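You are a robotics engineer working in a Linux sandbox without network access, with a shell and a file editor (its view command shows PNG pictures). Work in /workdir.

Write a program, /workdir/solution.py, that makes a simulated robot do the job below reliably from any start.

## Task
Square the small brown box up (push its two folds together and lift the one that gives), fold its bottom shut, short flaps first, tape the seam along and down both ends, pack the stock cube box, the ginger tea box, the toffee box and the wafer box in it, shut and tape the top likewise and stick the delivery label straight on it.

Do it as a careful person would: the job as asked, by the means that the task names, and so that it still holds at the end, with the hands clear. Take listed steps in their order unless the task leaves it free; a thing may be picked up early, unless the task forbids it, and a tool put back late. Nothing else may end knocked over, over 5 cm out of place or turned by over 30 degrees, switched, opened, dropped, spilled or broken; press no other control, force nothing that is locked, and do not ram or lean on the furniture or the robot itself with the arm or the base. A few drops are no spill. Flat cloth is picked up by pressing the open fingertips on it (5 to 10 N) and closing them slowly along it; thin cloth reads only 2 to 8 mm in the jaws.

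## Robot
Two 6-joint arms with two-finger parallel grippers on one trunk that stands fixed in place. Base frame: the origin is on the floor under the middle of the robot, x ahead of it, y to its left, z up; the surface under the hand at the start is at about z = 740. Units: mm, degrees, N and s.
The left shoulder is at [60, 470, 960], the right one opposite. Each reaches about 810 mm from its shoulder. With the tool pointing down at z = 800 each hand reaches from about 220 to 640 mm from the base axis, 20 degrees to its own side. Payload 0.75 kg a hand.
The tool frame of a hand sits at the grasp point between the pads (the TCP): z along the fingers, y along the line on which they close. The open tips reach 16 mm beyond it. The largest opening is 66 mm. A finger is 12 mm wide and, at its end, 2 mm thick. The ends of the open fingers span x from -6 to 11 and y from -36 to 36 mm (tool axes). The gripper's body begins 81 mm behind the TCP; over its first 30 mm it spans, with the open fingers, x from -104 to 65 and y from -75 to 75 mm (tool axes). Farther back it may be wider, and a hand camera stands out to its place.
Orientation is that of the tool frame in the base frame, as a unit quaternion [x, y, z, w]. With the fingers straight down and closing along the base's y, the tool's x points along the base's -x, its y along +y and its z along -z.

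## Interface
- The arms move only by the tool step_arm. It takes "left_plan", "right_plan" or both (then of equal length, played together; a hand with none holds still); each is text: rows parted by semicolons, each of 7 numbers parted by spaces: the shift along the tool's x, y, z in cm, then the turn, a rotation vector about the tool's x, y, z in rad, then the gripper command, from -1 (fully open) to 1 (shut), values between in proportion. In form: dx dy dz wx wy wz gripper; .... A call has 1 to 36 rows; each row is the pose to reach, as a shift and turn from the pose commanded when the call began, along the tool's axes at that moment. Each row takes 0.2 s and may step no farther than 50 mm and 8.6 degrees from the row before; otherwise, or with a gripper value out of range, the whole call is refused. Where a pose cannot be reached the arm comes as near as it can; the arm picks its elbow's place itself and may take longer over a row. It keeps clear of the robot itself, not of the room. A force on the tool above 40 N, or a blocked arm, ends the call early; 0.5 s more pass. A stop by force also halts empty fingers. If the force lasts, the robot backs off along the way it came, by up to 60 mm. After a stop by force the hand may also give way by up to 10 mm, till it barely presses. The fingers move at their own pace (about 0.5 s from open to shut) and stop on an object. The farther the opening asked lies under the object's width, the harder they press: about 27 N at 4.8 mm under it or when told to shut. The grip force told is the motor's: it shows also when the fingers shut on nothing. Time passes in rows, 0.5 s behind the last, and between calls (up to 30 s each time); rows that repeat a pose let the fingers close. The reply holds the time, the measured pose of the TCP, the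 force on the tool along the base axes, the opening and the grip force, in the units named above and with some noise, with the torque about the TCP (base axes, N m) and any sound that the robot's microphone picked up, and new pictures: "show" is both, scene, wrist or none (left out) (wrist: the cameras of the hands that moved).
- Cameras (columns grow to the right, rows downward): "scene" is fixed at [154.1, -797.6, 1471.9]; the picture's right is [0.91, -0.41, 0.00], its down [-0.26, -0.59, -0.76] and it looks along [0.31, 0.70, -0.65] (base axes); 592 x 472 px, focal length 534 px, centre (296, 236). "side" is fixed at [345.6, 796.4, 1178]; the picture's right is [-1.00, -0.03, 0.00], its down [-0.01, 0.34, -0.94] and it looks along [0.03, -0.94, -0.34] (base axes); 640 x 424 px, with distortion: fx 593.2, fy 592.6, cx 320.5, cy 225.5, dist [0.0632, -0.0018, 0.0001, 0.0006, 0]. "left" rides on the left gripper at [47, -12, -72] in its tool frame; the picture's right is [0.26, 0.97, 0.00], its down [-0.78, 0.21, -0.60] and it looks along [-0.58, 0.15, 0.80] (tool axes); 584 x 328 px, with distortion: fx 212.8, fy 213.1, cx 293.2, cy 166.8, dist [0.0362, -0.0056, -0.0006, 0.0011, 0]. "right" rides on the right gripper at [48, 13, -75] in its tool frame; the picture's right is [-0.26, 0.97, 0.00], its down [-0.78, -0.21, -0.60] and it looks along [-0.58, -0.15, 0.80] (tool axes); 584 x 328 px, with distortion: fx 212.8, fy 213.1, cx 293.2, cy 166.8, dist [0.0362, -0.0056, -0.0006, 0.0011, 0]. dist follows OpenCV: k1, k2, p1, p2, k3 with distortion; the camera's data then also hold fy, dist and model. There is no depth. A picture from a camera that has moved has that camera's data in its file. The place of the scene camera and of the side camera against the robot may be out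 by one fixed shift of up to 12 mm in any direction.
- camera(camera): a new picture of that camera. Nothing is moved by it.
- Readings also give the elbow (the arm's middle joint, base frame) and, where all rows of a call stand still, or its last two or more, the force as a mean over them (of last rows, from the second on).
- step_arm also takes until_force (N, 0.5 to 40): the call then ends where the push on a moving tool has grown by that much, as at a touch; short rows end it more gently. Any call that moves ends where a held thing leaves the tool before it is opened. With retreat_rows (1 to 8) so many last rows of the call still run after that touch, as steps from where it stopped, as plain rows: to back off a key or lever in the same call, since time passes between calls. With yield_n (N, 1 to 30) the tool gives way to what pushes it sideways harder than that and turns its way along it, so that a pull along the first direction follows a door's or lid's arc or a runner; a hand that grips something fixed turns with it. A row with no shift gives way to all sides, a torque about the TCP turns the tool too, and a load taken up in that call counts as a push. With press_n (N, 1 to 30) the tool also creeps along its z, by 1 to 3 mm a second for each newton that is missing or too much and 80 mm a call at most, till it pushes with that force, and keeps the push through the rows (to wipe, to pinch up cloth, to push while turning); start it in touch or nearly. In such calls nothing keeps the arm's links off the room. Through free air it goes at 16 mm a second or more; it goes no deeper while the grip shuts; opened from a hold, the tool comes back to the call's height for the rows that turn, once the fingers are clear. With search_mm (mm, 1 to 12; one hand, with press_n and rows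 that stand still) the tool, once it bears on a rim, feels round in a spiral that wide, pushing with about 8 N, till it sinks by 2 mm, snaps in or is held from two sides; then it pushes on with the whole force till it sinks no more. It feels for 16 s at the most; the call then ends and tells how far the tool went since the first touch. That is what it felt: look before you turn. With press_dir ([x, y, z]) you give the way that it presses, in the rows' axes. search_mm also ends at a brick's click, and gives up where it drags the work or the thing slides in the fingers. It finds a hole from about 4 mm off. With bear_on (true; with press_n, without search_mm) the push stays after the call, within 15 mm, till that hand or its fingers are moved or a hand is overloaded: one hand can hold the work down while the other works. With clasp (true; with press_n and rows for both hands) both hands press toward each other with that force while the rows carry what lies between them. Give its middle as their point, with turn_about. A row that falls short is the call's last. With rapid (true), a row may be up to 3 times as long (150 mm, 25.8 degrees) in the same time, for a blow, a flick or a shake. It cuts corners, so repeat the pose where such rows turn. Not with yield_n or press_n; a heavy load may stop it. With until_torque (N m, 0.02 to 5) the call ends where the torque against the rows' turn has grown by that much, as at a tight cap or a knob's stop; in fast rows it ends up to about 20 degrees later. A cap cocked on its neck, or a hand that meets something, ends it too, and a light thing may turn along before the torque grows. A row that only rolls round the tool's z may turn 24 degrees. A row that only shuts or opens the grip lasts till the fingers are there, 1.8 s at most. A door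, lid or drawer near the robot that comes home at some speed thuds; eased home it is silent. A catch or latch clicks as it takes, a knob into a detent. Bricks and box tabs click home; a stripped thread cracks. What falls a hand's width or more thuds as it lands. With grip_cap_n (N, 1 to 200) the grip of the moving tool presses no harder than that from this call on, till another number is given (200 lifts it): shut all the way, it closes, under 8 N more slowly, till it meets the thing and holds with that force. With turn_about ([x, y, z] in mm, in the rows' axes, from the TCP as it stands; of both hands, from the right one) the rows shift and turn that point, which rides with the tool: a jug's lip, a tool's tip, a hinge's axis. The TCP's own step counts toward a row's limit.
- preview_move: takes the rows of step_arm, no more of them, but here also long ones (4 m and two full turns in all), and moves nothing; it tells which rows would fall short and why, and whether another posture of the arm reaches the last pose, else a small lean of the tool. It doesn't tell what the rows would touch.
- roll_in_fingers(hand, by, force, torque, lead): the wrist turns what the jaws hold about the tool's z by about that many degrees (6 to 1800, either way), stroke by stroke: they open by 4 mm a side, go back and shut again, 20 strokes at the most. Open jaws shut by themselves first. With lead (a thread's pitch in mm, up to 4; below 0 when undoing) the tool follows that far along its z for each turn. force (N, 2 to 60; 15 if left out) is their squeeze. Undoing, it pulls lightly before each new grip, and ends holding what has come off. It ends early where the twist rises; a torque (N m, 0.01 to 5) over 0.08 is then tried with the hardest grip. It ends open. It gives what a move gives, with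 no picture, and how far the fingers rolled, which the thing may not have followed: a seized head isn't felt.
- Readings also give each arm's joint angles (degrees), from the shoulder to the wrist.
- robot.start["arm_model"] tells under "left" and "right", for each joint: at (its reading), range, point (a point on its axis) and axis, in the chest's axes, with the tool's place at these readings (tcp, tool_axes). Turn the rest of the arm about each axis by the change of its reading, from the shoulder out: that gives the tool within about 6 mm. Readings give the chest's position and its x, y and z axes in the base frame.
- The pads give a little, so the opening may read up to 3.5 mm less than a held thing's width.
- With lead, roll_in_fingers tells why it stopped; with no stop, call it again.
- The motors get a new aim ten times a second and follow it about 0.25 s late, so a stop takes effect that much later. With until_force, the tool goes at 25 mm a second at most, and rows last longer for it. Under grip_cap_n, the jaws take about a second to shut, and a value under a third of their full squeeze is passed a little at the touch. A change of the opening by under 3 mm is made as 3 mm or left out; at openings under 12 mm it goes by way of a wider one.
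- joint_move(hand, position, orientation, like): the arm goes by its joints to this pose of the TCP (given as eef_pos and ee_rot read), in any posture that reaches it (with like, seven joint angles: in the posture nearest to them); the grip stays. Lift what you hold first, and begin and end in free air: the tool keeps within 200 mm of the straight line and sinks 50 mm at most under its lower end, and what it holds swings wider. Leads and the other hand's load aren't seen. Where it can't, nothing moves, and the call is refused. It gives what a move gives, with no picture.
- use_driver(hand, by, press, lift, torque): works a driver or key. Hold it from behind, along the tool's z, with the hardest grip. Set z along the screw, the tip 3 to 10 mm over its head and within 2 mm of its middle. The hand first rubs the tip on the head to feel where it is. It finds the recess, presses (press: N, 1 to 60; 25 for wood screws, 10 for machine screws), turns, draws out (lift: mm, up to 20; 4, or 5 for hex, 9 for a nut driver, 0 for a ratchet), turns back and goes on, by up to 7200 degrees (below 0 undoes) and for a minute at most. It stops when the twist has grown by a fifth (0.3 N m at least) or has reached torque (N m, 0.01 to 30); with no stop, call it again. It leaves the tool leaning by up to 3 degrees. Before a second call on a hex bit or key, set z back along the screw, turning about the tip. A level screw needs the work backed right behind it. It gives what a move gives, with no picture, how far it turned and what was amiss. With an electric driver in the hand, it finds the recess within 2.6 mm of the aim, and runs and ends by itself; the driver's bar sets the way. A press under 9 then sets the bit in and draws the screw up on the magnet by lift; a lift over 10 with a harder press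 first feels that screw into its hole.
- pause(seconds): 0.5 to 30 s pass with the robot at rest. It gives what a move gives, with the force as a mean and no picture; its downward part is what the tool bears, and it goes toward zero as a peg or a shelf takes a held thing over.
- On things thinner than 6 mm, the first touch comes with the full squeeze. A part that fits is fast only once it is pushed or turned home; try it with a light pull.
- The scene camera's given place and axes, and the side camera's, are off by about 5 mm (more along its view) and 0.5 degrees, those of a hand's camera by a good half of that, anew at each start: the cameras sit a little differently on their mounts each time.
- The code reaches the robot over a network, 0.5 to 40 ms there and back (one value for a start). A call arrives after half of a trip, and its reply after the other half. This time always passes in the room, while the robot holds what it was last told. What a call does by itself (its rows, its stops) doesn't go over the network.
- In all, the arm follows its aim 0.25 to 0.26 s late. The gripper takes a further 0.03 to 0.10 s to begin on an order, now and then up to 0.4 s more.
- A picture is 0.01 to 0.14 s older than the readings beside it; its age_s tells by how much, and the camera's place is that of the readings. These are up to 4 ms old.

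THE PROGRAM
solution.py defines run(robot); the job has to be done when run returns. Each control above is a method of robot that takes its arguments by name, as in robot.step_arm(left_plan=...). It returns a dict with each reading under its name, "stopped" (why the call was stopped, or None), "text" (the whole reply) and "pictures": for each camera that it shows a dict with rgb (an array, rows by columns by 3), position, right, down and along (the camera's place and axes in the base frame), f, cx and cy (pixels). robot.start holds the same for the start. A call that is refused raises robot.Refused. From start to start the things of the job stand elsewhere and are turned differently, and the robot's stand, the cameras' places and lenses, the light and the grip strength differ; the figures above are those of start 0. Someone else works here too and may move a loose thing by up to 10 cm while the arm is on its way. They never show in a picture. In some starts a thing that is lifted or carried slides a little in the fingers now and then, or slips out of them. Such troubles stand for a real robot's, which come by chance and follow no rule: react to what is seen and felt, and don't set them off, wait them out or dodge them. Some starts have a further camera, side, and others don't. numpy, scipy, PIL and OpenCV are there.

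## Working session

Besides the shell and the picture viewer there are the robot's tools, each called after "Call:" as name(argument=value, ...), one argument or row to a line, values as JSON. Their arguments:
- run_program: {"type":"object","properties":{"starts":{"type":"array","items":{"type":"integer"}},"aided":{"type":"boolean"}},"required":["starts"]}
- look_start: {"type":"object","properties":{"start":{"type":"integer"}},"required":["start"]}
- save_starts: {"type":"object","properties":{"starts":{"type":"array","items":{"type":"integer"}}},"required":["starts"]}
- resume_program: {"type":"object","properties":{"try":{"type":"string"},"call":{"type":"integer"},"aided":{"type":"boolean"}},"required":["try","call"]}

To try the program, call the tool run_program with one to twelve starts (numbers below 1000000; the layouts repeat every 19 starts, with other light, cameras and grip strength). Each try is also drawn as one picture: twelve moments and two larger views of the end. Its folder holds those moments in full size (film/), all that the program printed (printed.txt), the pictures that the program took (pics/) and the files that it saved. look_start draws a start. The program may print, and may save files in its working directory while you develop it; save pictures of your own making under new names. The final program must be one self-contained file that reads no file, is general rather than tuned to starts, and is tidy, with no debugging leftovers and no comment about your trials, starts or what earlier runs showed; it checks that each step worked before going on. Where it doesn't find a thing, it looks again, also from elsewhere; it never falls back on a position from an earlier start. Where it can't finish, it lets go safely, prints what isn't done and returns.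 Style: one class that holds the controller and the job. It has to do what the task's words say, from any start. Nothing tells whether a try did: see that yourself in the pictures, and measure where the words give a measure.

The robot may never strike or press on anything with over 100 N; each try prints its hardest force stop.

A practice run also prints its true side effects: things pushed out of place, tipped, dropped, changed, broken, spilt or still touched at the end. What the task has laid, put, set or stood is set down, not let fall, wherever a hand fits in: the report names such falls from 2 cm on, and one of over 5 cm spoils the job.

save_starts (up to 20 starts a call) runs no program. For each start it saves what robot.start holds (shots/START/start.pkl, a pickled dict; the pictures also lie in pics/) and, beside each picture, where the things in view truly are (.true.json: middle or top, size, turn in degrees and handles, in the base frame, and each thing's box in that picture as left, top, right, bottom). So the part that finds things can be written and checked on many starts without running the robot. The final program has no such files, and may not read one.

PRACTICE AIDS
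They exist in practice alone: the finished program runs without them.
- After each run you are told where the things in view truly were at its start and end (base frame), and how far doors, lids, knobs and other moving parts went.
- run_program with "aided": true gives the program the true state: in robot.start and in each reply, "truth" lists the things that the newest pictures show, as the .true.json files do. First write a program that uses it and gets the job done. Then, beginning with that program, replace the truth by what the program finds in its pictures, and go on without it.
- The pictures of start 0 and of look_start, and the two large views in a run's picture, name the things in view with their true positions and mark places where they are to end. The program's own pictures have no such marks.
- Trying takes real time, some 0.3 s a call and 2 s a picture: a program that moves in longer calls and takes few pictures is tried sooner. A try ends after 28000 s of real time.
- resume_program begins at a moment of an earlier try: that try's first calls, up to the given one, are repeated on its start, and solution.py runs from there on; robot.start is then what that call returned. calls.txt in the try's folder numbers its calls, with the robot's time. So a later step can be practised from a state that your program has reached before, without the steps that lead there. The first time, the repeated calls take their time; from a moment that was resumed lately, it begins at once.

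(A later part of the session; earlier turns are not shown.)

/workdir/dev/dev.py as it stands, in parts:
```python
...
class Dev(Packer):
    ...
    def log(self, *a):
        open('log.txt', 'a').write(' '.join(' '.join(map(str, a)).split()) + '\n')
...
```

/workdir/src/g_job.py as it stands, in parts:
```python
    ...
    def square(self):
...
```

```bash
cd /workdir && grep -n "def squaring_stop" -A40 src/b_ways.py; grep -n "def dragging" -A14 src/b_ways.py; ./lg 069_start21 45 102
```

```text
48:def squaring_stop(x, heel, slant, side):
49-    """The shut left hand at the flat carton's left fold: above, down on the table, following the rising wall, off."""
50-    F = lying(x) @ pose([-185, 0, 0])
51-    steps = [(-14, 55, slant), (-12, -2, slant), (-5, 8, slant), (26, 14, 36), (45, 27, 43), (14, 32, 43), (-75, 125, 43)]
52-    return [F @ tip([u, 0, z], rot(EX, heel) @ axes(lean(EX, a), x=side * EY)) for u, z, a in steps]
53-
54-
55-def squaring_lift(x, y, side):
56-    """The open right hand: one pad pushes the right fold and lifts it, then both tips bend the tube past square."""
57-    def arc(angle, pivot, radius, height=0.0):
58-        return pivot + radius * cos(angle), height + (radius - height) * sin(angle)
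59-    steps = [(383, 70), (383, 3), (356, 3.5), *[arc(a, 207, 150, 3.5) for a in (6, 12, 20, 30)],
60-             arc(45, 211, 150, 3.5), arc(60, 211, 150, 3.5), arc(75, 242, 148), arc(90, 268, 146), arc(90, 270, 142),
61-             arc(105, 272, 139), arc(120, 274, 140), arc(135, 276, 142),
62-             *[arc(a, 275, 152) for a in (125, 113, 101, 90)], (300, 160), (320, 215)]
63-    F = lying(x) @ pose([-191, 0, 0])
64-    return [F @ tip([u, y, z], axes(lean(-EX, np.interp(k, [5, 7], [12, 6])), y=side * EX), 33 * side) for k, (u, z) in enumerate(steps)]
65-
66-
67-def squared(x):
68-    """The tube that squaring makes of a flat carton."""
69-    return np.r_[apply(lying(x), [4, 0, 0])[:2], x[2] + 90, 13, np.zeros(4)]
70-
71-
72-def standing_up(x, B, along, slant, side):
73-    """A pinch on the upper one of the tube's bottom flaps, and the way that stands the tube at B by it."""
74-    L, flap = box_pose('tube', x), hinge(RIGHT, 0, x[3]) @ pose([0, along, 30])
75-    lifting, hanging = (flap @ pose(R=rot(EY, a)) @ tip([0, 0, 0], axes(lean(-EY, slant), y=side * EX)) for a in (-18, 0))
76-    way = [(L, 880, 0), (between(L, B, .4), 935, .5), (B, 925, 1), (B, B[2, 3], 1)]
77-    way = [pose([*T[:2, 3], z], T[:3, :3]) @ between(lifting, hanging, share) for T, z, share in way]
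78-    return [back(L @ lifting, 65), L @ lifting, *way, back(way[-1], 80)]
79-
80-
81-def folding(B, crease, along, short, side, slant):
82-    """The shut hand folds a flap by bearing on its edge with the fingers' flank; a short one far past level."""
83-    steps = [(a, 36, sink, 77) for a, sink in ((-3, -40), (-3, -4), (3, 8), (15, 8), (30, 6), (45, 5), (60, 4))]
84-    steps += [(76, 18, 3, 76)] + ([(92, 5, 2, 72), (112, 5, 2, 68), (130, 5, 2, 66)] if short else [(91, -15, 8, 74)])
85-    poses = []
86-    for angle, tilt, sink, radius in steps:
87-        point = rot(EY, angle) @ [0, along, radius] - rot(EY, max(angle, tilt + 23)) @ [4.5, 0, 22] - sink * UP
88-        poses.append(B @ crease @ tip(point, rot(EY, tilt) @ axes(lean(EY, slant), y=side * EX)))
32:def dragging(x, along, pull, turn):
33-    """The shut right hand presses on the flat carton, so far along from its middle, and draws it over the table.
34-
35-    The nearer to its shoulder, the stiffer the arm is.
36-    """
37-    low = 7.5 - (np.linalg.norm((apply(lying(x), along * EX) - SHOULDER['right'])[:2]) / 155) ** 2
38-    return [tip(apply(lying(x), [along, 0, z]) + share * pull, rot(UP, turn) @ axes(lean(EX, 8), x=EY))
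39-            for share, z in ((0, 55), (0, 16), (0, low), (1, low), (1, 55))]
40-
41-
42-def dragged(x, along, pull):
43-    """Where that leaves the carton, which trails behind the finger."""
44-    turned = x[2] + math.degrees(pull @ lying(x)[:3, 1] * along / (along ** 2 + 110 ** 2))
45-    return np.r_[(apply(lying(x), along * EX) + pull - rot(UP, turned) @ EX * along)[:2], turned]
46-
fit 45 survey/adjust:1235 [ 362.5 -271.1 -111.8 0.5 0.7 -0.7 -3.1 -0.9] hits [52 156 76 114 101 106 141 95 109 151 97 107 78 127 83 101 67 126] of [57 182 89 114 135 134 172 111 123 193 104 142 81 163 106 119 116 145] doubt 8.8
fit 45 survey/fit:1251 [ 410.1 -592.4 4.6] hits [0 47 0 39 0 0 16 0 19 21 11 18 0 11 13 36 2 62] of [0 51 0 42 0 0 23 0 23 23 16 19 0 14 13 38 2 82] doubt 0.3
fit 45 survey/fit:1251 [572.7 96.6 6.6] hits [27 0 29 8 0 12 19 0 0 0 18 0 0 0 0 0 0 0] of [27 0 29 14 0 12 20 0 0 0 18 0 0 0 0 0 0 0] doubt 0.6
fit 45 survey/fit:1251 [ 669.6 -360.6 -13.5] hits [1 19 0 27 13 15 18 20 7 21 22 29 0 2 15 31 17 23] of [1 20 0 27 14 19 18 25 10 61 28 32 0 3 16 43 24 23] doubt 0.4
fit 45 survey/fit:1251 [401.1 -20.3 19. 0. ] hits [8 10 18 7 21 24 5 36 7 3 8 0 0 18 0 1 0 4] of [13 13 19 21 21 32 5 48 24 3 10 0 0 23 0 2 0 4] doubt 0.5
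fit 45 survey/fit:1251 [387.2 146.3 4.4 0. ] hits [26 14 15 9 23 0 0 0 7 0 0 0 0 0 0 0 0 7] of [27 21 16 10 27 0 0 0 10 0 0 0 0 0 0 0 0 7] doubt 0.8
fit 45 survey/fit:1251 [350. 274.1 95.3 0. ] hits [27 0 0 0 0 0 0 0 0 0 0 0 0 0 0 0 0 10] of [28 0 0 0 0 0 0 0 0 0 0 0 0 0 0 0 0 11] doubt 1.5
fit 45 survey/fit:1251 [613.1 -53.8 107.8 0. ] hits [7 5 4 2 3 6 23 0 0 0 12 0 0 0 0 16 0 10] of [17 6 9 3 4 9 24 0 0 0 17 0 0 0 3 21 0 14] doubt 1.2
MARK 1 call 45
46 see/travel:1160 R [324 -394 998] e[0 -1 -1] F[-4 -1 -2] rw 2
fit 47 see/fit:1166 [ 362.7 -269.7 -111.6] hits [148] of [162] doubt 0.2
SAW flat [363 -270 -112] error [5 2 0]
fit 49 see/fit:1166 [401.3 -21.3 20.1 0. ] hits [43] of [60] doubt 0.5
SAW stock cube box [401 -21 20 0] error [3 2 0]
51 lift_goods/take:1272 L [377 -22 807] e[0 1 -1] F[-2 4 1]
52 take/settle:1273 L [379 -23 806] e[2 0 -1] F[-1 1 2]
fit 53 take/unmoved:1274 [400.5 -21.5 20.4 0. ] hits [74] of [87] doubt 0.3
54 lift_goods/take:1275 L [387 -25 764] e[0 0 -3] F[-4 6 1]
55 take/jaws:1276 L [389 -28 765] e[2 -2 -2] F[-1 0 1] w48.3 g5 stock [400 -27 755] y-158 t0
56 shift_goods/lift_goods:1321 L [366 -16 866] e[-1 4 -8] F[0 -1 -3] w48.3 stock [377 -15 856] y-158 t1
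57 reach/travel:989 L [272 65 873] e[0 -1 -2] F[2 -6 -2] w48.3 stock [268 75 863] y-73 t9
58 shift_goods/put:1289 L [271 65 807] e[-1 0 -1] F[0 -2 0] w48.3 stock [267 76 797] y-73 t9
59 put/settle:1290 L [271 65 805] e[-1 -1 -2] F[1 0 1] w48.3 stock [267 76 795] y-73 t9
60 shift_goods/put:1291 L [271 66 763] e[-1 1 -2] F[1 -1 2] w46.7 stock [267 77 755] y-74 t1
61 put/jaws:1293 L [270 67 762] e[-2 1 -3] F[0 -1 0] w65.6 g0
62 shift_goods/put:1294 L [270 66 872] e[-2 1 -3] F[0 1 -2] w65.6
65 square/lay_out:1477 R [405 -151 772] e[-3 0 0] F[0 -1 2]
66 square/lay_out:1477 R [408 -149 764] e[0 3 11] F[-8 -8 19] small [388 -200 742] y-112 t0
67 square/lay_out:1477 R [357 -102 807] e[-2 0 -3] F[1 1 -3] small [344 -152 742] y-109 t0
fit 69 see/fit:1166 [ 322.8 -222.5 -108.8] hits [99] of [104] doubt 1.0
SAW flat [323 -223 -109] error [3 1 0]
fit 71 see/fit:1166 [ 324.2 -224.1 -108.1] hits [116] of [131] doubt 0.8
SAW flat [324 -224 -108] error [5 -1 1]
fit 74 square/unmoved:1484 [ 319.7 -221.6 -106.8] hits [109] of [149] doubt 0.5
75 square:1486 L [390 -29 755] e[2 1 3] F[-7 9 8] R [275 -380 765] e[0 0 -1] F[-4 -5 17]
76 square:1487 R [277 -377 765] e[-8 -23 -1] F[0 2 1]
> 76 stopped in row 5 (right hand): the force on the tool passed its limit at 40 N (the readings are from after the stop)
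77 square/anchor:952 R [276 -377 765] e[0 0 0] F[4 2 1] w65.6
78 square:1487 R [283 -357 766] e[-1 -3 0] F[-4 -6 2] small [349 -141 742] y-109 t0
79 square:1489 R [291 -336 838] e[1 -1 1] F[1 -1 -5]
80 square:1490 R [308 -285 890] e[1 0 0] F[-3 -3 0]
81 square:1491 L [376 -80 789] e[4 1 10] F[-4 5 2] R [312 -269 907] e[0 0 1] F[-3 -2 -1] small [348 -143 742] y-109 t0
82 square:1492 R [312 -271 903] e[0 -1 2] F[0 1 3]
TROUBLE 82 square the box Trouble('the fold has not risen') ['square:1494']
MARK T83 call 83
84 let_go:1856 L [383 -45 872] e[3 1 7] F[4 -4 -1]
fit 88 see/fit:1166 [ 328.8 -211.4 -108.9] hits [114] of [161] doubt 0.3
SAW flat [329 -211 -109] error [5 3 0]
fit 90 see/fit:1166 [ 328. -212.8 -108.4] hits [131] of [164] doubt 0.4
SAW flat [328 -213 -108] error [5 1 1]
fit 93 square/unmoved:1484 [ 323.3 -212.1 -106.8] hits [105] of [146] doubt 0.5
94 square:1486 L [396 -17 764] e[3 1 11] F[-3 4 2] R [280 -369 769] e[1 -1 3] F[1 0 1]
95 square:1487 R [288 -343 767] e[0 -1 1] F[-3 -2 1] small [353 -126 742] y-109 t0
96 square:1489 R [294 -323 837] e[0 1 -1] F[0 0 -2] small [355 -120 742] y-109 t0
97 square:1490 R [311 -275 890] e[0 0 0] F[-2 -3 1]
98 square:1491 L [379 -69 787] e[3 0 8] F[-5 4 1] R [316 -257 907] e[0 0 1] F[-2 -3 -1]
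99 square:1492 R [316 -259 902] e[1 0 1] F[-1 1 2]
TROUBLE 99 square the box Trouble('the fold has not risen') ['square:1494']
MARK T100 call 100
101 let_go:1856 L [386 -33 872] e[2 2 8] F[5 -4 -2]
```

```bash
cd /workdir && ls runs/063_start7/*.py runs/063_start7/*.txt 2>/dev/null; ls -la .git 2>/dev/null | head -2; ls runs/069_start21 | grep -v pk$
```

```text
runs/063_start7/calls.txt
runs/063_start7/log.txt
runs/063_start7/printed.txt
runs/063_start7/solution.py
calls.txt
film
film.png
log.txt
m0.pkl
m1.pkl
m2.pkl
mT100.pkl
mT123.pkl
mT145.pkl
mT161.pkl
mT83.pkl
paths.pkl
pics
printed.txt
solution.py
```

```bash
cd /workdir && grep -n "def squaring_stop" -A18 runs/063_start7/solution.py; grep -n "def square(self" -A20 runs/063_start7/solution.py; for s in 7 27 30 13 17 35 21; do echo == $s; grep -E "^[0-9]+ .*square:" runs/063_start$s/log.txt | head -8 | sed -E 's/ t=[0-9]+//' | cut -c1-210; done
```

```text
479:def squaring_stop(x, heel, slant, side):
480-    """The shut left hand at the flat carton's left fold: above, down on the table, following the rising wall, off."""
481-    F = lying(x) @ pose([-185, 0, 0])
482-    steps = [(-14, 55, slant), (-12, -2, slant), (-5, 8, slant), (26, 14, 36), (45, 27, 43), (14, 32, 43), (-75, 125, 43)]
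483-    return [F @ tip([u, 0, z], rot(EX, heel) @ axes(lean(EX, a), x=side * EY)) for u, z, a in steps]
484-
485-
486-def squaring_lift(x, y, side):
487-    """The open right hand: one pad pushes the right fold and lifts it, then both tips bend the tube past square."""
488-    def arc(angle, pivot, radius, height=0.0):
489-        return pivot + radius * cos(angle), height + (radius - height) * sin(angle)
490-    steps = [(383, 70), (383, 3), (356, 3.5), *[arc(a, 207, 150, 3.5) for a in (6, 12, 20, 30)],
491-             arc(45, 211, 150, 3.5), arc(60, 211, 150, 3.5), arc(75, 242, 148), arc(90, 268, 146), arc(90, 270, 142),
492-             arc(105, 272, 139), arc(120, 274, 140), arc(135, 276, 142),
493-             *[arc(a, 275, 152) for a in (125, 113, 101, 90)], (300, 160), (320, 215)]
494-    F = lying(x) @ pose([-191, 0, 0])
495-    return [F @ tip([u, y, z], axes(lean(-EX, 6), y=side * EX), 33 * side) for u, z in steps]
496-
497-
1436:    def square(self):
1437-        self.lay_out()
1438-        ways, _ = self.squaring(self.see('right', 'flat'))
1439-        stop, lift = ways.values()
1440-        self.together(ways, (0, OPEN), ('box', 'table'))
1441-        if not self.unmoved('right', 'flat'):
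1442-            raise Trouble('the box has been moved')
1443-        self.both(ways, 1, 1, 8)
1444-        self.move({'right': lift[2]}, mm=3)
1445-        self.move({'right': lift[3:7]}, mm=4)
1446-        self.move({'right': lift[7:9]}, mm=8)
1447-        self.move({'left': stop[2:5], 'right': lift[8:11]}, mm=6)
1448-        self.move({'right': lift[11]}, mm=5)
1449-        if self.pressing('right', -UP) < 2:
1450-            raise Trouble('the fold has not risen')
1451-        self.move({'left': stop[5:]}, mm=15)
1452-        self.move({'right': lift[12:]}, mm=8)
1453-        self.note('tube', squared(self.known['flat']))
1454-        if abs(self.see('right', 'tube')[3]) > 30:
1455-            raise Trouble('the box has sprung back')
1456-
== 7
== 27
== 30
== 13
== 17
== 35
== 21
```

```bash
cd /workdir && for s in 7 27 30 25 17 35 13; do echo == $s; grep -E "^([0-9]+ .*square:|> |TROUBLE)" runs/069_start$s/log.txt | head -7 | sed -E 's/ t=[0-9]+//' | cut -c1-210; done
```

```text
== 7
> 61 stopped in row 10 (right hand): the arm was blocked (hand on something outside); the commanded pose is now the measured one
TROUBLE 62 square the box Trouble('a move was stopped in row 10 (right hand): the arm was blocked (hand on something outside); the commanded pose is now the measured one') ['square:1490', 'move:952', 'play:909'
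> 78 stopped in row 8 (left hand): the force on the tool passed its limit at 52 N (the readings are from after the stop); the commanded pose is now the measured one
TROUBLE 80 square the box Trouble('a move was stopped in row 8 (left hand): the force on the tool passed its limit at 52 N (the readings are from after the stop); the commanded pose is now the measured one') ['
> 111 stopped in row 6 (left hand): the force on the tool passed its limit at 51 N (the readings are from after the stop); the commanded pose is now the measured one
TROUBLE 113 square the box Trouble('a move was stopped in row 6 (left hand): the force on the tool passed its limit at 51 N (the readings are from after the stop); the commanded pose is now the measured one') [
> 129 stopped in row 8 (left hand): the force on the tool passed its limit at 58 N (the readings are from after the stop); the commanded pose is now the measured one
== 27
> 91 stopped in row 6 (left hand): the force on the tool passed its limit at 56 N (the readings are from after the stop); the commanded pose is now the measured one
TROUBLE 93 square the box Trouble('a move was stopped in row 6 (left hand): the force on the tool passed its limit at 56 N (the readings are from after the stop); the commanded pose is now the measured one') ['
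> 110 stopped in row 6 (left hand): the force on the tool passed its limit at 45 N (the readings are from after the stop); the commanded pose is now the measured one
TROUBLE 112 square the box Trouble('a move was stopped in row 6 (left hand): the force on the tool passed its limit at 45 N (the readings are from after the stop); the commanded pose is now the measured one') [
> 130 stopped in row 6 (left hand): the force on the tool passed its limit at 54 N (the readings are from after the stop); the commanded pose is now the measured one
TROUBLE 132 square the box Trouble('a move was stopped in row 6 (left hand): the force on the tool passed its limit at 54 N (the readings are from after the stop); the commanded pose is now the measured one') [
> 150 stopped in row 7 (left hand): the force on the tool passed its limit at 48 N (the readings are from after the stop); the commanded pose is now the measured one
== 30
> 86 stopped in row 10 (right hand): the force on the tool passed its limit at 40 N (the readings are from after the stop); the commanded pose is now the measured one
TROUBLE 87 square the box Trouble('a move was stopped in row 10 (right hand): the force on the tool passed its limit at 40 N (the readings are from after the stop); the commanded pose is now the measured one') 
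TROUBLE 133 square the box Trouble('the box has sprung back') ['square:1502']
TROUBLE 155 square the box Trouble('the box has sprung back') ['square:1502']
TROUBLE 192 square the box Trouble('the box has sprung back') ['square:1502']
TROUBLE 197 square the box Trouble('there is no free spot for the wafer box') ['square:1480', 'lay_out:1470', 'make_room:1462', 'shift_goods:1344']
== 25
> 86 stopped in row 3 (right hand): the force on the tool passed its limit at 55 N (the readings are from after the stop); the commanded pose is now the measured one
> 105 stopped in row 10 (right hand): the arm was blocked (hand on something outside); the commanded pose is now the measured one
TROUBLE 106 square the box Trouble('a move was stopped in row 10 (right hand): the arm was blocked (hand on something outside); the commanded pose is now the measured one') ['square:1490', 'move:952', 'play:909
TROUBLE 123 square the box Trouble('the fold has not risen') ['square:1494']
> 153 stopped in row 10 (right hand): the force on the tool passed its limit at 40 N (the readings are from after the stop); the commanded pose is now the measured one
TROUBLE 154 square the box Trouble('a move was stopped in row 10 (right hand): the force on the tool passed its limit at 40 N (the readings are from after the stop); the commanded pose is now the measured one')
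> 169 stopped in row 10 (right hand): the force on the tool passed its limit at 40 N (the readings are from after the stop); the commanded pose is now the measured one
== 17
> 122 stopped in row 7 (right hand): the force on the tool passed its limit at 40 N (the readings are from after the stop); the commanded pose is now the measured one
TROUBLE 123 square the box Trouble('a move was stopped in row 7 (right hand): the force on the tool passed its limit at 40 N (the readings are from after the stop); the commanded pose is now the measured one') 
> 138 stopped in row 10 (right hand): the force on the tool passed its limit at 41 N (the readings are from after the stop); the commanded pose is now the measured one
TROUBLE 139 square the box Trouble('a move was stopped in row 10 (right hand): the force on the tool passed its limit at 41 N (the readings are from after the stop); the commanded pose is now the measured one')
TROUBLE 167 square the box Trouble('the box has sprung back') ['square:1502']
TROUBLE 175 square the box Trouble('the right hand cannot get at its work') ['square:1483', 'together:1360', 'reach:986']
TROUBLE 183 square the box Trouble('the right hand cannot get at its work') ['square:1483', 'together:1360', 'reach:986']
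== 35
> 74 stopped in row 6 (left hand): the force on the tool passed its limit at 53 N (the readings are from after the stop); the commanded pose is now the measured one
TROUBLE 76 square the box Trouble('a move was stopped in row 6 (left hand): the force on the tool passed its limit at 53 N (the readings are from after the stop); the commanded pose is now the measured one') ['
> 92 stopped in row 7 (left hand): the force on the tool passed its limit at 50 N (the readings are from after the stop); the commanded pose is now the measured one
TROUBLE 94 square the box Trouble('a move was stopped in row 7 (left hand): the force on the tool passed its limit at 50 N (the readings are from after the stop); the commanded pose is now the measured one') ['
> 110 stopped in row 7 (left hand): the force on the tool passed its limit at 54 N (the readings are from after the stop); the commanded pose is now the measured one
TROUBLE 112 square the box Trouble('a move was stopped in row 7 (left hand): the force on the tool passed its limit at 54 N (the readings are from after the stop); the commanded pose is now the measured one') [
> 145 stopped in row 7 (left hand): the force on the tool passed its limit at 48 N (the readings are from after the stop); the commanded pose is now the measured one
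== 13
TROUBLE 128 square the box Trouble('the right hand cannot get at its work') ['square:1480', 'lay_out:1470', 'make_room:1462', 'shift_goods:1347', 'put:1286', 'reach:986']
TROUBLE 148 square the box Trouble('the right hand cannot get at its work') ['square:1480', 'lay_out:1470', 'make_room:1462', 'shift_goods:1347', 'put:1286', 'reach:986']
TROUBLE 195 square the box Trouble('the right hand cannot get at its work') ['square:1480', 'lay_out:1475', 'reach:986']
TROUBLE 201 square the box Trouble('the right hand cannot get at its work') ['square:1480', 'lay_out:1475', 'reach:986']
TROUBLE 207 square the box Trouble('the right hand cannot get at its work') ['square:1480', 'lay_out:1475', 'reach:986']
```

```bash
cd /workdir && cat > sq <<'E'
#!/bin/bash
# sq run n : first n rows of the squaring moves
grep -E "^[0-9]+ .*square(/both)?(/move)?:|^[0-9]+ .*square/anchor" runs/$1/log.txt | head -$2 | sed -E 's/ t=[0-9]+//; s/\/move//; s/\/both//; s/ w66.0| w65.9| w66.1| w0.0| w0.1//g; s/ \|//g; s/-0([] ])/0\1/g; s/square:[0-9]+//' | cut -c1-150
E
chmod +x sq; for s in 7 27 30 13 17 35 21; do echo == $s; ./sq 063_start$s 4; done;  for s in 7 27 30 25 17 35; do echo == new $s; ./sq 069_start$s 4; done
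```

```text
== 7
56  L [301 -20 756] e[-1 1 3] F[-5 9 9] R [364 -381 763] e[-1 -2 1] F[-4 -1 12] small [319 -153 746] y-80 t2
57  R [363 -359 764] e[3 -6 1] F[-1 -8 7] small [320 -138 746] y-80 t2
58  R [359 -342 835] e[2 -8 -2] F[1 -8 -1] lw 29 small [320 -140 746] y-80 t2
59  R [351 -290 891] e[3 -6 2] F[2 -6 4] lw 61
== 27
87  L [379 -22 755] e[2 2 3] F[-4 9 7] R [483 -373 763] e[-1 1 0] F[1 0 2] small [414 -150 745] y-74 t2
88  R [478 -354 763] e[1 -6 0] F[6 -5 -2] small [411 -137 745] y-74 t2
89  R [476 -347 835] e[5 -18 -1] F[2 -10 -1] small [411 -136 764] y-74 t10
90  R [460 -287 889] e[3 -7 0] F[-1 -4 0] lw 59 small [413 -139 744] y-74 t1
== 30
81  L [366 59 755] e[-1 0 4] F[-6 12 13] R [321 -307 763] e[0 -2 0] F[1 1 2] w65.7
82  R [324 -282 762] e[-1 -5 -1] F[-4 -9 6] w65.7 small [351 -54 745] y-98 t2 stock [230 93 755] y4 t0
83  R [326 -265 831] e[-1 -7 -5] F[-2 -8 -2] lw 29
84  R [335 -213 889] e[1 -5 -1] F[-3 -7 5] lw 60 small [351 -56 745] y-98 t2 stock [230 95 755] y5 t0
== 13
104  L [376 -39 757] e[-1 -2 4] F[-4 4 2] R [332 -399 764] e[-1 -1 1] F[-2 -2 15] w65.7 small [360 -168 746] y-97 t2
105  R [338 -379 764] e[1 -8 1] F[-6 -15 13] w65.4 small [366 -156 746] y-98 t2
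106  R [339 -360 833] e[0 -8 -3] F[-1 -10 -2] lw 29 small [367 -155 744] y-98 t1
107  R [347 -310 891] e[2 -8 1] F[-5 -8 7] lw 59
== 17
112  L [443 52 755] e[0 2 3] F[-5 8 8] R [336 -303 763] e[0 -3 0] F[0 0 2]
113  R [342 -281 762] e[-2 -7 -1] F[-7 -11 9] small [410 -58 742] y-108 t0
114  R [347 -270 827] e[-3 -13 -9] F[-4 -14 -2] small [414 -53 761] y-109 t10
115  R [366 -211 888] e[1 -3 -2] F[-5 -5 1] lw 57 small [415 -54 743] y-109 t1
== 35
69  L [363 -45 754] e[-1 0 2] F[-4 5 4] R [416 -408 765] e[-1 -1 2] F[-3 -2 11] small [385 -172 746] y-81 t2
70  R [415 -388 765] e[2 -8 2] F[-2 -7 8] small [385 -159 746] y-81 t2
71  R [413 -372 834] e[3 -10 -2] F[2 -9 0] lw 28
72  R [407 -319 894] e[4 -8 4] F[-1 -7 5] lw 60 small [386 -161 746] y-80 t2
== 21
76  L [386 -25 756] e[1 0 4] F[-6 10 9] R [292 -380 762] e[-1 0 0] F[-2 -2 13] w65.6 small [349 -152 746] y-106 t2
77  R [298 -359 763] e[-2 -5 0] F[-6 -13 15] small [353 -141 746] y-105 t2
78  R [304 -337 833] e[-1 -2 -3] F[0 -1 -3] small [353 -142 742] y-106 t0
79  R [318 -286 888] e[0 0 -2] F[-3 -3 -1]
== new 7
58  L [300 -25 755] e[-1 0 2] F[-5 10 10] R [360 -387 766] e[-1 -1 0] F[0 0 1]
59  R [357 -366 765] e[0 -7 -1] F[-2 -8 1] small [319 -144 742] y-80 t0
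60  R [357 -356 836] e[4 -17 -2] F[2 -18 0] small [319 -142 764] y-80 t11
61  R [368 -337 892] e[23 -49 3] F[-1 -1 0] small [322 -137 781] y-78 t21
== new 27
87  L [381 -20 753] e[0 2 1] F[-5 7 6] R [517 -365 766] e[-1 0 0] F[2 0 1]
88  R [511 -346 765] e[1 -7 -1] F[7 -3 -1] small [408 -139 742] y-73 t0
89  R [510 -336 838] e[5 -17 0] F[2 -9 -1] small [408 -137 764] y-73 t12
90  R [511 -315 897] e[21 -46 7] F[6 -20 5] w66.2 small [409 -132 782] y-72 t22
== new 30
83  L [365 61 756] e[-1 0 3] F[-5 10 12] R [316 -306 765] e[0 -2 0] F[1 -1 2]
84  R [318 -283 764] e[-2 -5 -2] F[-4 -8 4] small [346 -52 742] y-98 t0 stock [230 96 755] y3 t0
85  R [321 -268 831] e[-2 -11 -6] F[-2 -13 -2] small [348 -45 763] y-99 t11 stock [230 101 755] y5 t0
86  R [337 -239 883] e[7 -34 -7] F[1 -2 0] small [359 -29 779] y-98 t20 stock [228 109 755] y12 t0
== new 25
102  L [387 -56 753] e[-3 2 1] F[-11 22 23] R [364 -425 768] e[1 0 2] F[1 0 2] w65.5
103  R [365 -403 767] e[0 -5 1] F[-5 -8 6] small [368 -173 742] y-94 t0
104  R [367 -394 837] e[1 -16 -1] F[-3 -20 0] small [369 -171 763] y-94 t11
105  R [385 -378 892] e[15 -52 2] F[1 0 1] small [374 -167 780] y-91 t20
== new 17
119  L [424 79 756] e[-2 2 3] F[-10 11 12] R [316 -274 765] e[-1 -2 -1] F[2 1 1]
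120  R [322 -252 763] e[-3 -6 -3] F[-6 -8 4] small [389 -29 742] y-107 t0
121  R [327 -244 826] e[-4 -18 -11] F[-6 -19 -1] w66.2 small [391 -28 761] y-106 t10
122  R [337 -236 857] e[-8 -59 -33] F[1 0 1] small [395 -23 771] y-105 t16
== new 35
70  L [364 -45 755] e[0 0 3] F[-3 6 5] R [416 -410 766] e[-2 -1 0] F[0 0 8] w65.8
71  R [415 -391 766] e[2 -9 0] F[3 -8 3] small [384 -161 742] y-81 t0
72  R [415 -381 837] e[5 -19 -1] F[2 -15 0] small [384 -159 764] y-81 t11
73  R [422 -361 892] e[19 -51 3] F[5 -27 5] small [386 -153 781] y-79 t21
```

```bash
cd /workdir && cat src/c_ctrl.py
```

```text
BEST, GOOD, WORST = 27, 8, -25
PACKING_GRIPS = [(pitch / 4 - 2, pitch, 0, side) for pitch in (8, 15) for side in (1, -1)]
SHIFTING_GRIPS = [(abs(pitch) / 8 + abs(roll) / 1.5, pitch, roll, side) for pitch in (0, 12, -12, 24, -24, 36)
                  for roll in (0, 9, -9, 17, -17, 23, -23, 28, -28) for side in (1, -1)]


def least(merits):
    """The least of some merits; once one is hopeless, the rest are not worked out."""
    found = BEST
    for merit in merits:
        found = min(found, merit)
        if found < WORST:
            break
    return found


def crossing(a, b):
    """The corners of a joint path from a to b. Where the wrist comes straight, no other joint moves."""
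    if a[4] * b[4] >= 0:
        return [a, b]
    straight = a + (b - a) * a[4] / (a[4] - b[4])
    return [a, *[straight + np.sign(a[4]) * bend * np.eye(6)[4] for bend in (.16, .035, -.095, -.16)], b]


class Trouble(Exception):
    """A step could not be done."""


class Packer:
    """The two arms, what is known of the table, and the job."""

    def __init__(self, robot):
        self.robot = robot
        self.reading = robot.start
        self.random = np.random.default_rng(0)
        # Calibration: joint offsets, shift of the arm's base, pose of the camera on the hand.
        self.offset = {h: np.zeros(6) for h in SIDE}
        self.base = {h: np.zeros(3) for h in SIDE}
        self.mount = dict(MOUNT)
        self.cast = {}
        # Control: wanted joint readings, their last direction, a correction, and the pose last commanded.
        self.wanted = {h: self.joints(h) for h in SIDE}
        self.way = {h: np.zeros(6) for h in SIDE}
        self.trim = {h: np.zeros(6) for h in SIDE}
        self.load = {h: np.zeros(4) for h in SIDE}
        self.command = {h: forward(h, q - lag(h, q, 0, self.load[h])) for h, q in self.wanted.items()}
        self.opening = {h: OPEN for h in SIDE}
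        self.adrift = set()
        # The room: each thing's numbers and blocks, balls round what each hand holds, and the hands that are at work.
        self.known = {}
        self.stance = 'flat'
        self.table = None
        self.solids = {'stand': [block(pose(), [-200, -800, 700], [175, 800, 836])],
                       'shoulders': [block(pose(p), [-90, -90, -150], [80, 90, 50]) for p in SHOULDER.values()]}
        self.held = {h: np.zeros((0, 4)) for h in SIDE}
        self.holding = {}
        self.busy = set()
        self.heard = ''
        # The job: where the box is shut and filled and the gun belongs, how gun and label are held, what is packed or has fallen.
        self.bench = self.filling = self.gun_home = self.grip = self.pinch = None
        self.packed = {}
        self.dropped = set()

    # -------------------------------------------------------------- where the arms are

    def joints(self, hand):
        return np.radians(np.delete(self.reading[hand + '_joint angles'], 2))

    def tool(self, hand, q):
        return shifted(forward(hand, q + self.offset[hand]), self.base[hand])

    def at(self, hand):
        return self.tool(hand, self.joints(hand))

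    def aim(self, hand):
        return self.tool(hand, self.wanted[hand])

    def pressing(self, hand, direction):
        """How far a hand is held back from its aim: about 2 mm for each newton."""
        return (self.aim(hand) - self.at(hand))[:3, 3] @ direction

    def postures(self, hand, T):
        found = [q - self.offset[hand] for q in inverse(hand, shifted(T, -self.base[hand]))]
        return [q for q in found if (q > JOINT_LOW).all() and (q < JOINT_HIGH).all()]

    def balls(self, hand, path, opening=None, held=None):
        """Centres (postures x balls x 3) and radii of the balls round an arm, its hand and its load."""
        if opening is None:
            opening = self.reading[hand + '_width'] if hand in self.holding else self.opening[hand]
        points, _, R = chain(hand, np.atleast_2d(path) + self.offset[hand])
        points = points + self.base[hand]
        local = np.vstack([hand_balls(hand, opening), self.held[hand] if held is None else held])
        share = np.linspace(.15, 1, 6)[:, None]
        fore = points[:, 4:5] + share * (points[:, 2:3] - points[:, 4:5])
        centres = points[:, 5:6] + local[:, :3] @ R.transpose(0, 2, 1)
        return np.concatenate([centres, fore], 1), np.r_[local[:, 3], [36] * 6]

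    def obstacles(self, ignore=()):
        return [solid for name in self.solids if name not in ignore for solid in self.solids[name]]

    def arm_gap(self, hand, path):
        """For each posture, the distance to the other arm."""
        (centres, radii), (theirs, sizes) = self.balls(hand, path), self.balls(OTHER[hand], self.wanted[OTHER[hand]])
        square = (centres ** 2).sum(-1)[..., None] + (theirs[0] ** 2).sum(-1) - 2 * centres @ theirs[0].T
        return ((np.sqrt(np.maximum(square, 0)) - sizes).min(-1) - radii).min(1)

    def clearance(self, hand, path, ignore=(), opening=None, held=None):
        """For each posture, the least distance to the table, the things on it and the other arm."""
        centres, radii = self.balls(hand, path, opening, held)
        room = np.full(centres.shape[:2], 999.0) if 'table' in ignore else centres[..., 2] - TABLE
        for solid in self.obstacles(ignore):
            room = np.minimum(room, block_distance(centres, solid))
        room = (room - radii).min(1)
        return room if 'arm' in ignore else np.minimum(room, self.arm_gap(hand, path) - 15)

    # -------------------------------------------------------------- planning

    def follow(self, hand, q, poses, counts):
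        """The joint path from q along straight lines through poses, or None if the arm cannot follow."""
        path, start = [q], self.tool(hand, q)
        for T, count in zip(poses, counts):
            done, step = 0.0, 1 / count
            while done < 1 - 1e-9:
                found = self.postures(hand, between(start, T, min(1, done + step)))
                found = [f for f in found if np.abs(f - path[-1]).max() < .25]
                if found:
                    path.append(found[0])
                    done, step = done + step, min(2 * step, 1 / count)
                elif step * count > .2:
                    step /= 2
                else:
                    return None
            start = T

    @staticmethod
    def counts(start, poses, mm, deg):
        steps = [apart(A, B) for A, B in zip([start] + poses, poses)]
        return [max(1, math.ceil(max(far / mm, turn / deg))) for far, turn in steps]

    def ways(self, hand, poses):
        """The joint paths, one for each posture of the wrist that can do it, through these poses."""
        counts = self.counts(poses[0], poses[1:], 30, 7)
        paths = [self.follow(hand, q, poses[1:], counts) for q in self.postures(hand, poses[0])]
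        return [p for p in paths if p is not None]

    @staticmethod
    def ease(path):
        """Degrees to spare along a path: to the joint ends, a stretched elbow and a straight wrist."""
        return math.degrees(min((path - JOINT_LOW).min(), (JOINT_HIGH - path).min(), path[:, 2].min() - .4,
                                np.abs(path[:, 4]).min() + .05))

    def rate(self, hand, poses, ignore=(), opening=None, held=None, load=None):
        """The merit (BEST at most) of the best joint path through poses, and that path."""
        best = (-999, None)
        for path in self.ways(hand, poses):
            spare = STRENGTH - burden(hand, path, self.load[hand] if load is None else load)[:, 1].max()
            ease, room = min(self.ease(path), 10 * spare), self.clearance(hand, path, (*ignore, 'arm'), opening, held).min()
            merit = min(ease, 15) + min(room, 12) + 4 * min(ease - 4, 0) + 4 * min(room - 1, 0)
            merit -= .3 * np.abs(path[0] - self.wanted[hand]).sum()
            best = max(best, (merit, path), key=lambda r: r[0])
        return best

    @staticmethod
    def best(options, merit):
        """Of options (cost, ...), the one whose merit less its cost is greatest, without its cost; and its merit."""
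        score, found = -9999, (None, -999)
        for cost, *option in sorted(options, key=lambda o: o[0]):
            if score >= BEST - 2 - cost:
                break
            value = merit(*option)
            if value - cost > score:
                score, found = value - cost, (option, value)
        return found

    def choose(self, hand, script, options, ignore=(), opening=None):
        """The poses that a script gives for the best of its options, and their merit."""
        option, merit = self.best(options, lambda *o: self.rate(hand, script(*o), ignore, opening)[0])
        return script(*option), merit

    def route(self, hand, start, goal):
        """Corners of a joint path between two postures that keeps clear of everything and spares load and shoulder."""
        ends, scale = np.array([start, goal]), np.array([500, 500, 400, 200, 250, 120])
        at_ends = self.clearance(hand, ends)

        def length(a, b):
            return np.linalg.norm((a - b) * scale, axis=-1)

        def lever(path):
            return np.abs(np.cross(self.load[hand][:3], chain(hand, path)[2][:, 2])[:, 1]).max()

        def strain(path):
            return burden(hand, path, self.load[hand])[:, 1].max()

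        def free(a, b):
            path = np.vstack([np.linspace(c, d, int(length(c, d) / 12) + 2) for c, d in itertools.pairwise(crossing(a, b))])
            if lever(path) > max(lever(ends) + 1, 16) or strain(path) > max(strain(ends) + .05, STRENGTH - 1):
                return False
            needed = np.minimum((at_ends - 2 + .15 * length(path[:, None], ends)).min(1), 22)
            return (self.clearance(hand, path) >= needed).all()

        if free(start, goal):
            return [start, goal]
        trees = [[[start]], [[goal]]]
        for attempt in range(1200):
            mine, theirs = trees[attempt % 2], trees[1 - attempt % 2]
            branch = mine[self.random.integers(len(mine))]
            new = branch[-1] + self.random.uniform(0, .4) * (theirs[0][0] - branch[-1])
            new = new + (self.random.normal(size=6) - [0, 1, .5, 0, 0, 0]) * self.random.uniform(20, 110) / scale
            new = np.clip(new, np.maximum(JOINT_LOW, [-1, -.9, .5, -9, -9, -9]), np.minimum(JOINT_HIGH, [1.8, 9, 2.7, 9, 9, 9]))
            if abs(new[4]) < .2 or not free(branch[-1], new):
                continue
            mine.append(branch + [new])
            nearest = min(theirs, key=lambda b: length(b[-1], new) * self.random.uniform(.6, 1))
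            if free(new, nearest[-1]):
                corners = (mine[-1] + nearest[::-1])[::1 - 2 * (attempt % 2)]
                short = [0]
                while short[-1] < len(corners) - 1:
                    short.append(next(k for k in range(len(corners) - 1, short[-1], -1)
                                      if k == short[-1] + 1 or free(corners[short[-1]], corners[k])))
                return [corners[k] for k in short]
        raise Trouble('the %s arm has no free way' % hand)

    # -------------------------------------------------------------- moving

    def call(self, control, **arguments):
        reply = getattr(self.robot, control)(**arguments)
        if 'clock' in reply:
            self.reading = reply
        self.heard += ''.join(line for line in reply['text'].split('\n') if line.startswith('heard'))
        return reply

    def play(self, paths, **options):
        """Plays joint paths of equal length, aiming past sag and friction, and tells whether the arms kept to them.

        After a mere jolt it goes on.
        """
        first = stops = 0
        while first < len(next(iter(paths.values()))):
            plans = {hand + '_plan': self.rows(hand, path[first:first + 36]) for hand, path in paths.items()}
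            reply = self.call('step_arm', **plans, **options)
            astray = 'out of reach' in reply['text'] or any(np.abs(self.joints(h) - self.wanted[h]).max() > 1.2 for h in paths)
            if not reply['stopped'] and not astray:
                first += 36
                continue
            jolt = re.search(r'row (\d+).*(held thing left|passed its limit)', reply['text'])
            first, stops = first + (int(jolt[1]) - 1 if jolt else 0), stops + 1
            harmless = jolt and stops < 3 and all(not self.lost(hand) and apart(self.at(hand), self.tool(hand, path[first]))[0] < 30
                                                  for hand, path in paths.items())
            for hand in paths:
                q = self.wanted[hand] = self.joints(hand)
                self.command[hand] = forward(hand, q - .5 * lag(hand, q, 0, self.load[hand]))
                self.anchor(hand)
            if not reply['stopped']:
                return False
            if not harmless:
                raise Trouble('a move was %s' % reply['stopped'])
        return True

    def anchor(self, hand):
        """Rows build on the last command, which a stop leaves in doubt: this sets it outright, where the robot allows it."""
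        aim = self.wanted[hand] - lag(hand, self.wanted[hand], 0, self.load[hand])
        T = forward(hand, aim)
        try:
            self.call('joint_move', hand=hand, position=T[:3, 3].tolist(), like=np.insert(np.degrees(aim), 2, 0).tolist(),
                      orientation=Rotation.from_matrix(T[:3, :3]).as_quat().tolist())
            self.command[hand], self.way[hand], self.trim[hand] = T, np.zeros(6), np.zeros(6)
            self.adrift.discard(hand)
        except self.robot.Refused:
            self.adrift.add(hand)

    def rows(self, hand, path):
        origin, rows = inv(self.command[hand]), []
        for q in path:
            self.way[hand] = np.clip(self.way[hand] + np.degrees(q - self.wanted[hand]) / .1, -1, 1)
            self.wanted[hand] = q
            self.trim[hand] = self.trim[hand] * (self.trim[hand] * self.way[hand] > 0)
            aim = forward(hand, q + self.trim[hand] - lag(hand, q, self.way[hand], self.load[hand]))
            far, turn = apart(self.command[hand], aim)
            self.command[hand] = between(self.command[hand], aim, 1 / max(far / 49, turn / 8.4, 1))
            step = origin @ self.command[hand]
            row = [*step[:3, 3] / 10, *rotvec(step[:3, :3]), 1 if hand in self.holding else 1 - 2 * self.opening[hand] / OPEN]
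            rows.append(' '.join('%.6f' % v for v in row))
        return ';'.join(rows)

    def move(self, targets, mm=24, deg=5, **options):
        """Moves hands along straight lines, each to a pose or through a list of poses, mm and deg a row."""
        targets = {h: [T] if isinstance(T, np.ndarray) else list(T) for h, T in targets.items()}
        counts = np.max([self.counts(self.aim(h), T, mm, deg) for h, T in targets.items()], 0)
        paths = {h: [self.wanted[h]] for h in targets}
        for leg, count in enumerate(counts):
            for count in (count, 2 * count, 4 * count):
                legs = {h: self.follow(h, paths[h][-1], [T[leg]], [count]) for h, T in targets.items()}
                if any(p is None for p in legs.values()):
                    raise Trouble('a move is out of reach')
                if len({len(p) for p in legs.values()}) == 1:
                    break
            for hand, path in legs.items():
                paths[hand] += list(path[1:]) + [path[-1]] * (max(map(len, legs.values())) - len(path))
        if not self.play({h: p[1:] for h, p in paths.items()}, **options):
            raise Trouble('an arm could not follow')

    def travel(self, hand, goal, tries=3):
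        """Takes an arm round whatever is in its way to a posture, more slowly if it carries something.

        With a load that would tip, the wrist changes sides where the forearm is level.
        """
        self.trim[hand], ends, path = np.zeros(6), [self.wanted[hand], goal], []
        if self.load[hand][:3].any() and ends[0][4] * goal[4] < 0:
            ends[1:1] = [np.r_[.3, -.35, 2.15, np.sign(q[3:5]) * [1.57, .2], .5 - 1.57 * np.sign(q[3])] for q in ends]
        stops = [q for a, b in zip(ends[::2], ends[1::2]) for q in self.route(hand, a, b)]
        for a, b in [leg for pair in itertools.pairwise(stops) for leg in itertools.pairwise(crossing(*pair))]:
            poses = [forward(hand, q) for q in np.linspace(a, b, 13)]
            far, turn = 12 * np.max([apart(*pair) for pair in itertools.pairwise(poses)], 0)
            count = math.ceil(max(far / 36, turn / 6.8, np.abs(a - b).max() / .2, .5) / (.65 if hand in self.holding else 1))
            shares = (.3, *range(1, count), count - .3) if np.delete(a - b, 4).any() else ()
            path += [a + (b - a) * k / count for k in (*shares, count)]
        if not self.play({hand: path + [goal]}):
            if tries == 1:
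                raise Trouble('the %s arm could not follow' % hand)
            self.travel(hand, goal, tries - 1)
        elif hand in self.adrift:
            self.anchor(hand)

    def park(self, hand):
        rest = pose([300, 450 * SIDE[hand], 1090], rot(EY, -25) @ DOWN)
        postures = [q for roll in range(0, 360, 45) for q in self.postures(hand, rest @ pose(R=rot(UP, roll)))]
        self.travel(hand, min(postures, key=lambda q: np.abs(q - self.wanted[hand]).sum()))

    def reach(self, hand, poses, ignore=()):
        """Travels to the first of some poses, in the posture from which the rest are best followed."""
        merit, path = self.rate(hand, poses, ignore)
        if merit < WORST:
            raise Trouble('the %s hand cannot get at its work' % hand)
        if OTHER[hand] not in self.busy and self.arm_gap(hand, path).min() < 50:
            self.park(OTHER[hand])
        self.travel(hand, path[0])

    def settle(self, *hands):
        """Makes up for what friction still holds the joints back."""
        for hand in hands:
            error = self.wanted[hand] - self.joints(hand)
            self.trim[hand] = self.trim[hand] + np.where(error * self.way[hand] > 0, error, 0)
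        self.play({h: [self.wanted[h]] for h in hands})

    def jaws(self, hand, opening, rows=2, **options):
        self.opening[hand] = opening
        self.play({hand: [self.wanted[hand]] * rows}, **options)
        return self.reading[hand + '_width']
```

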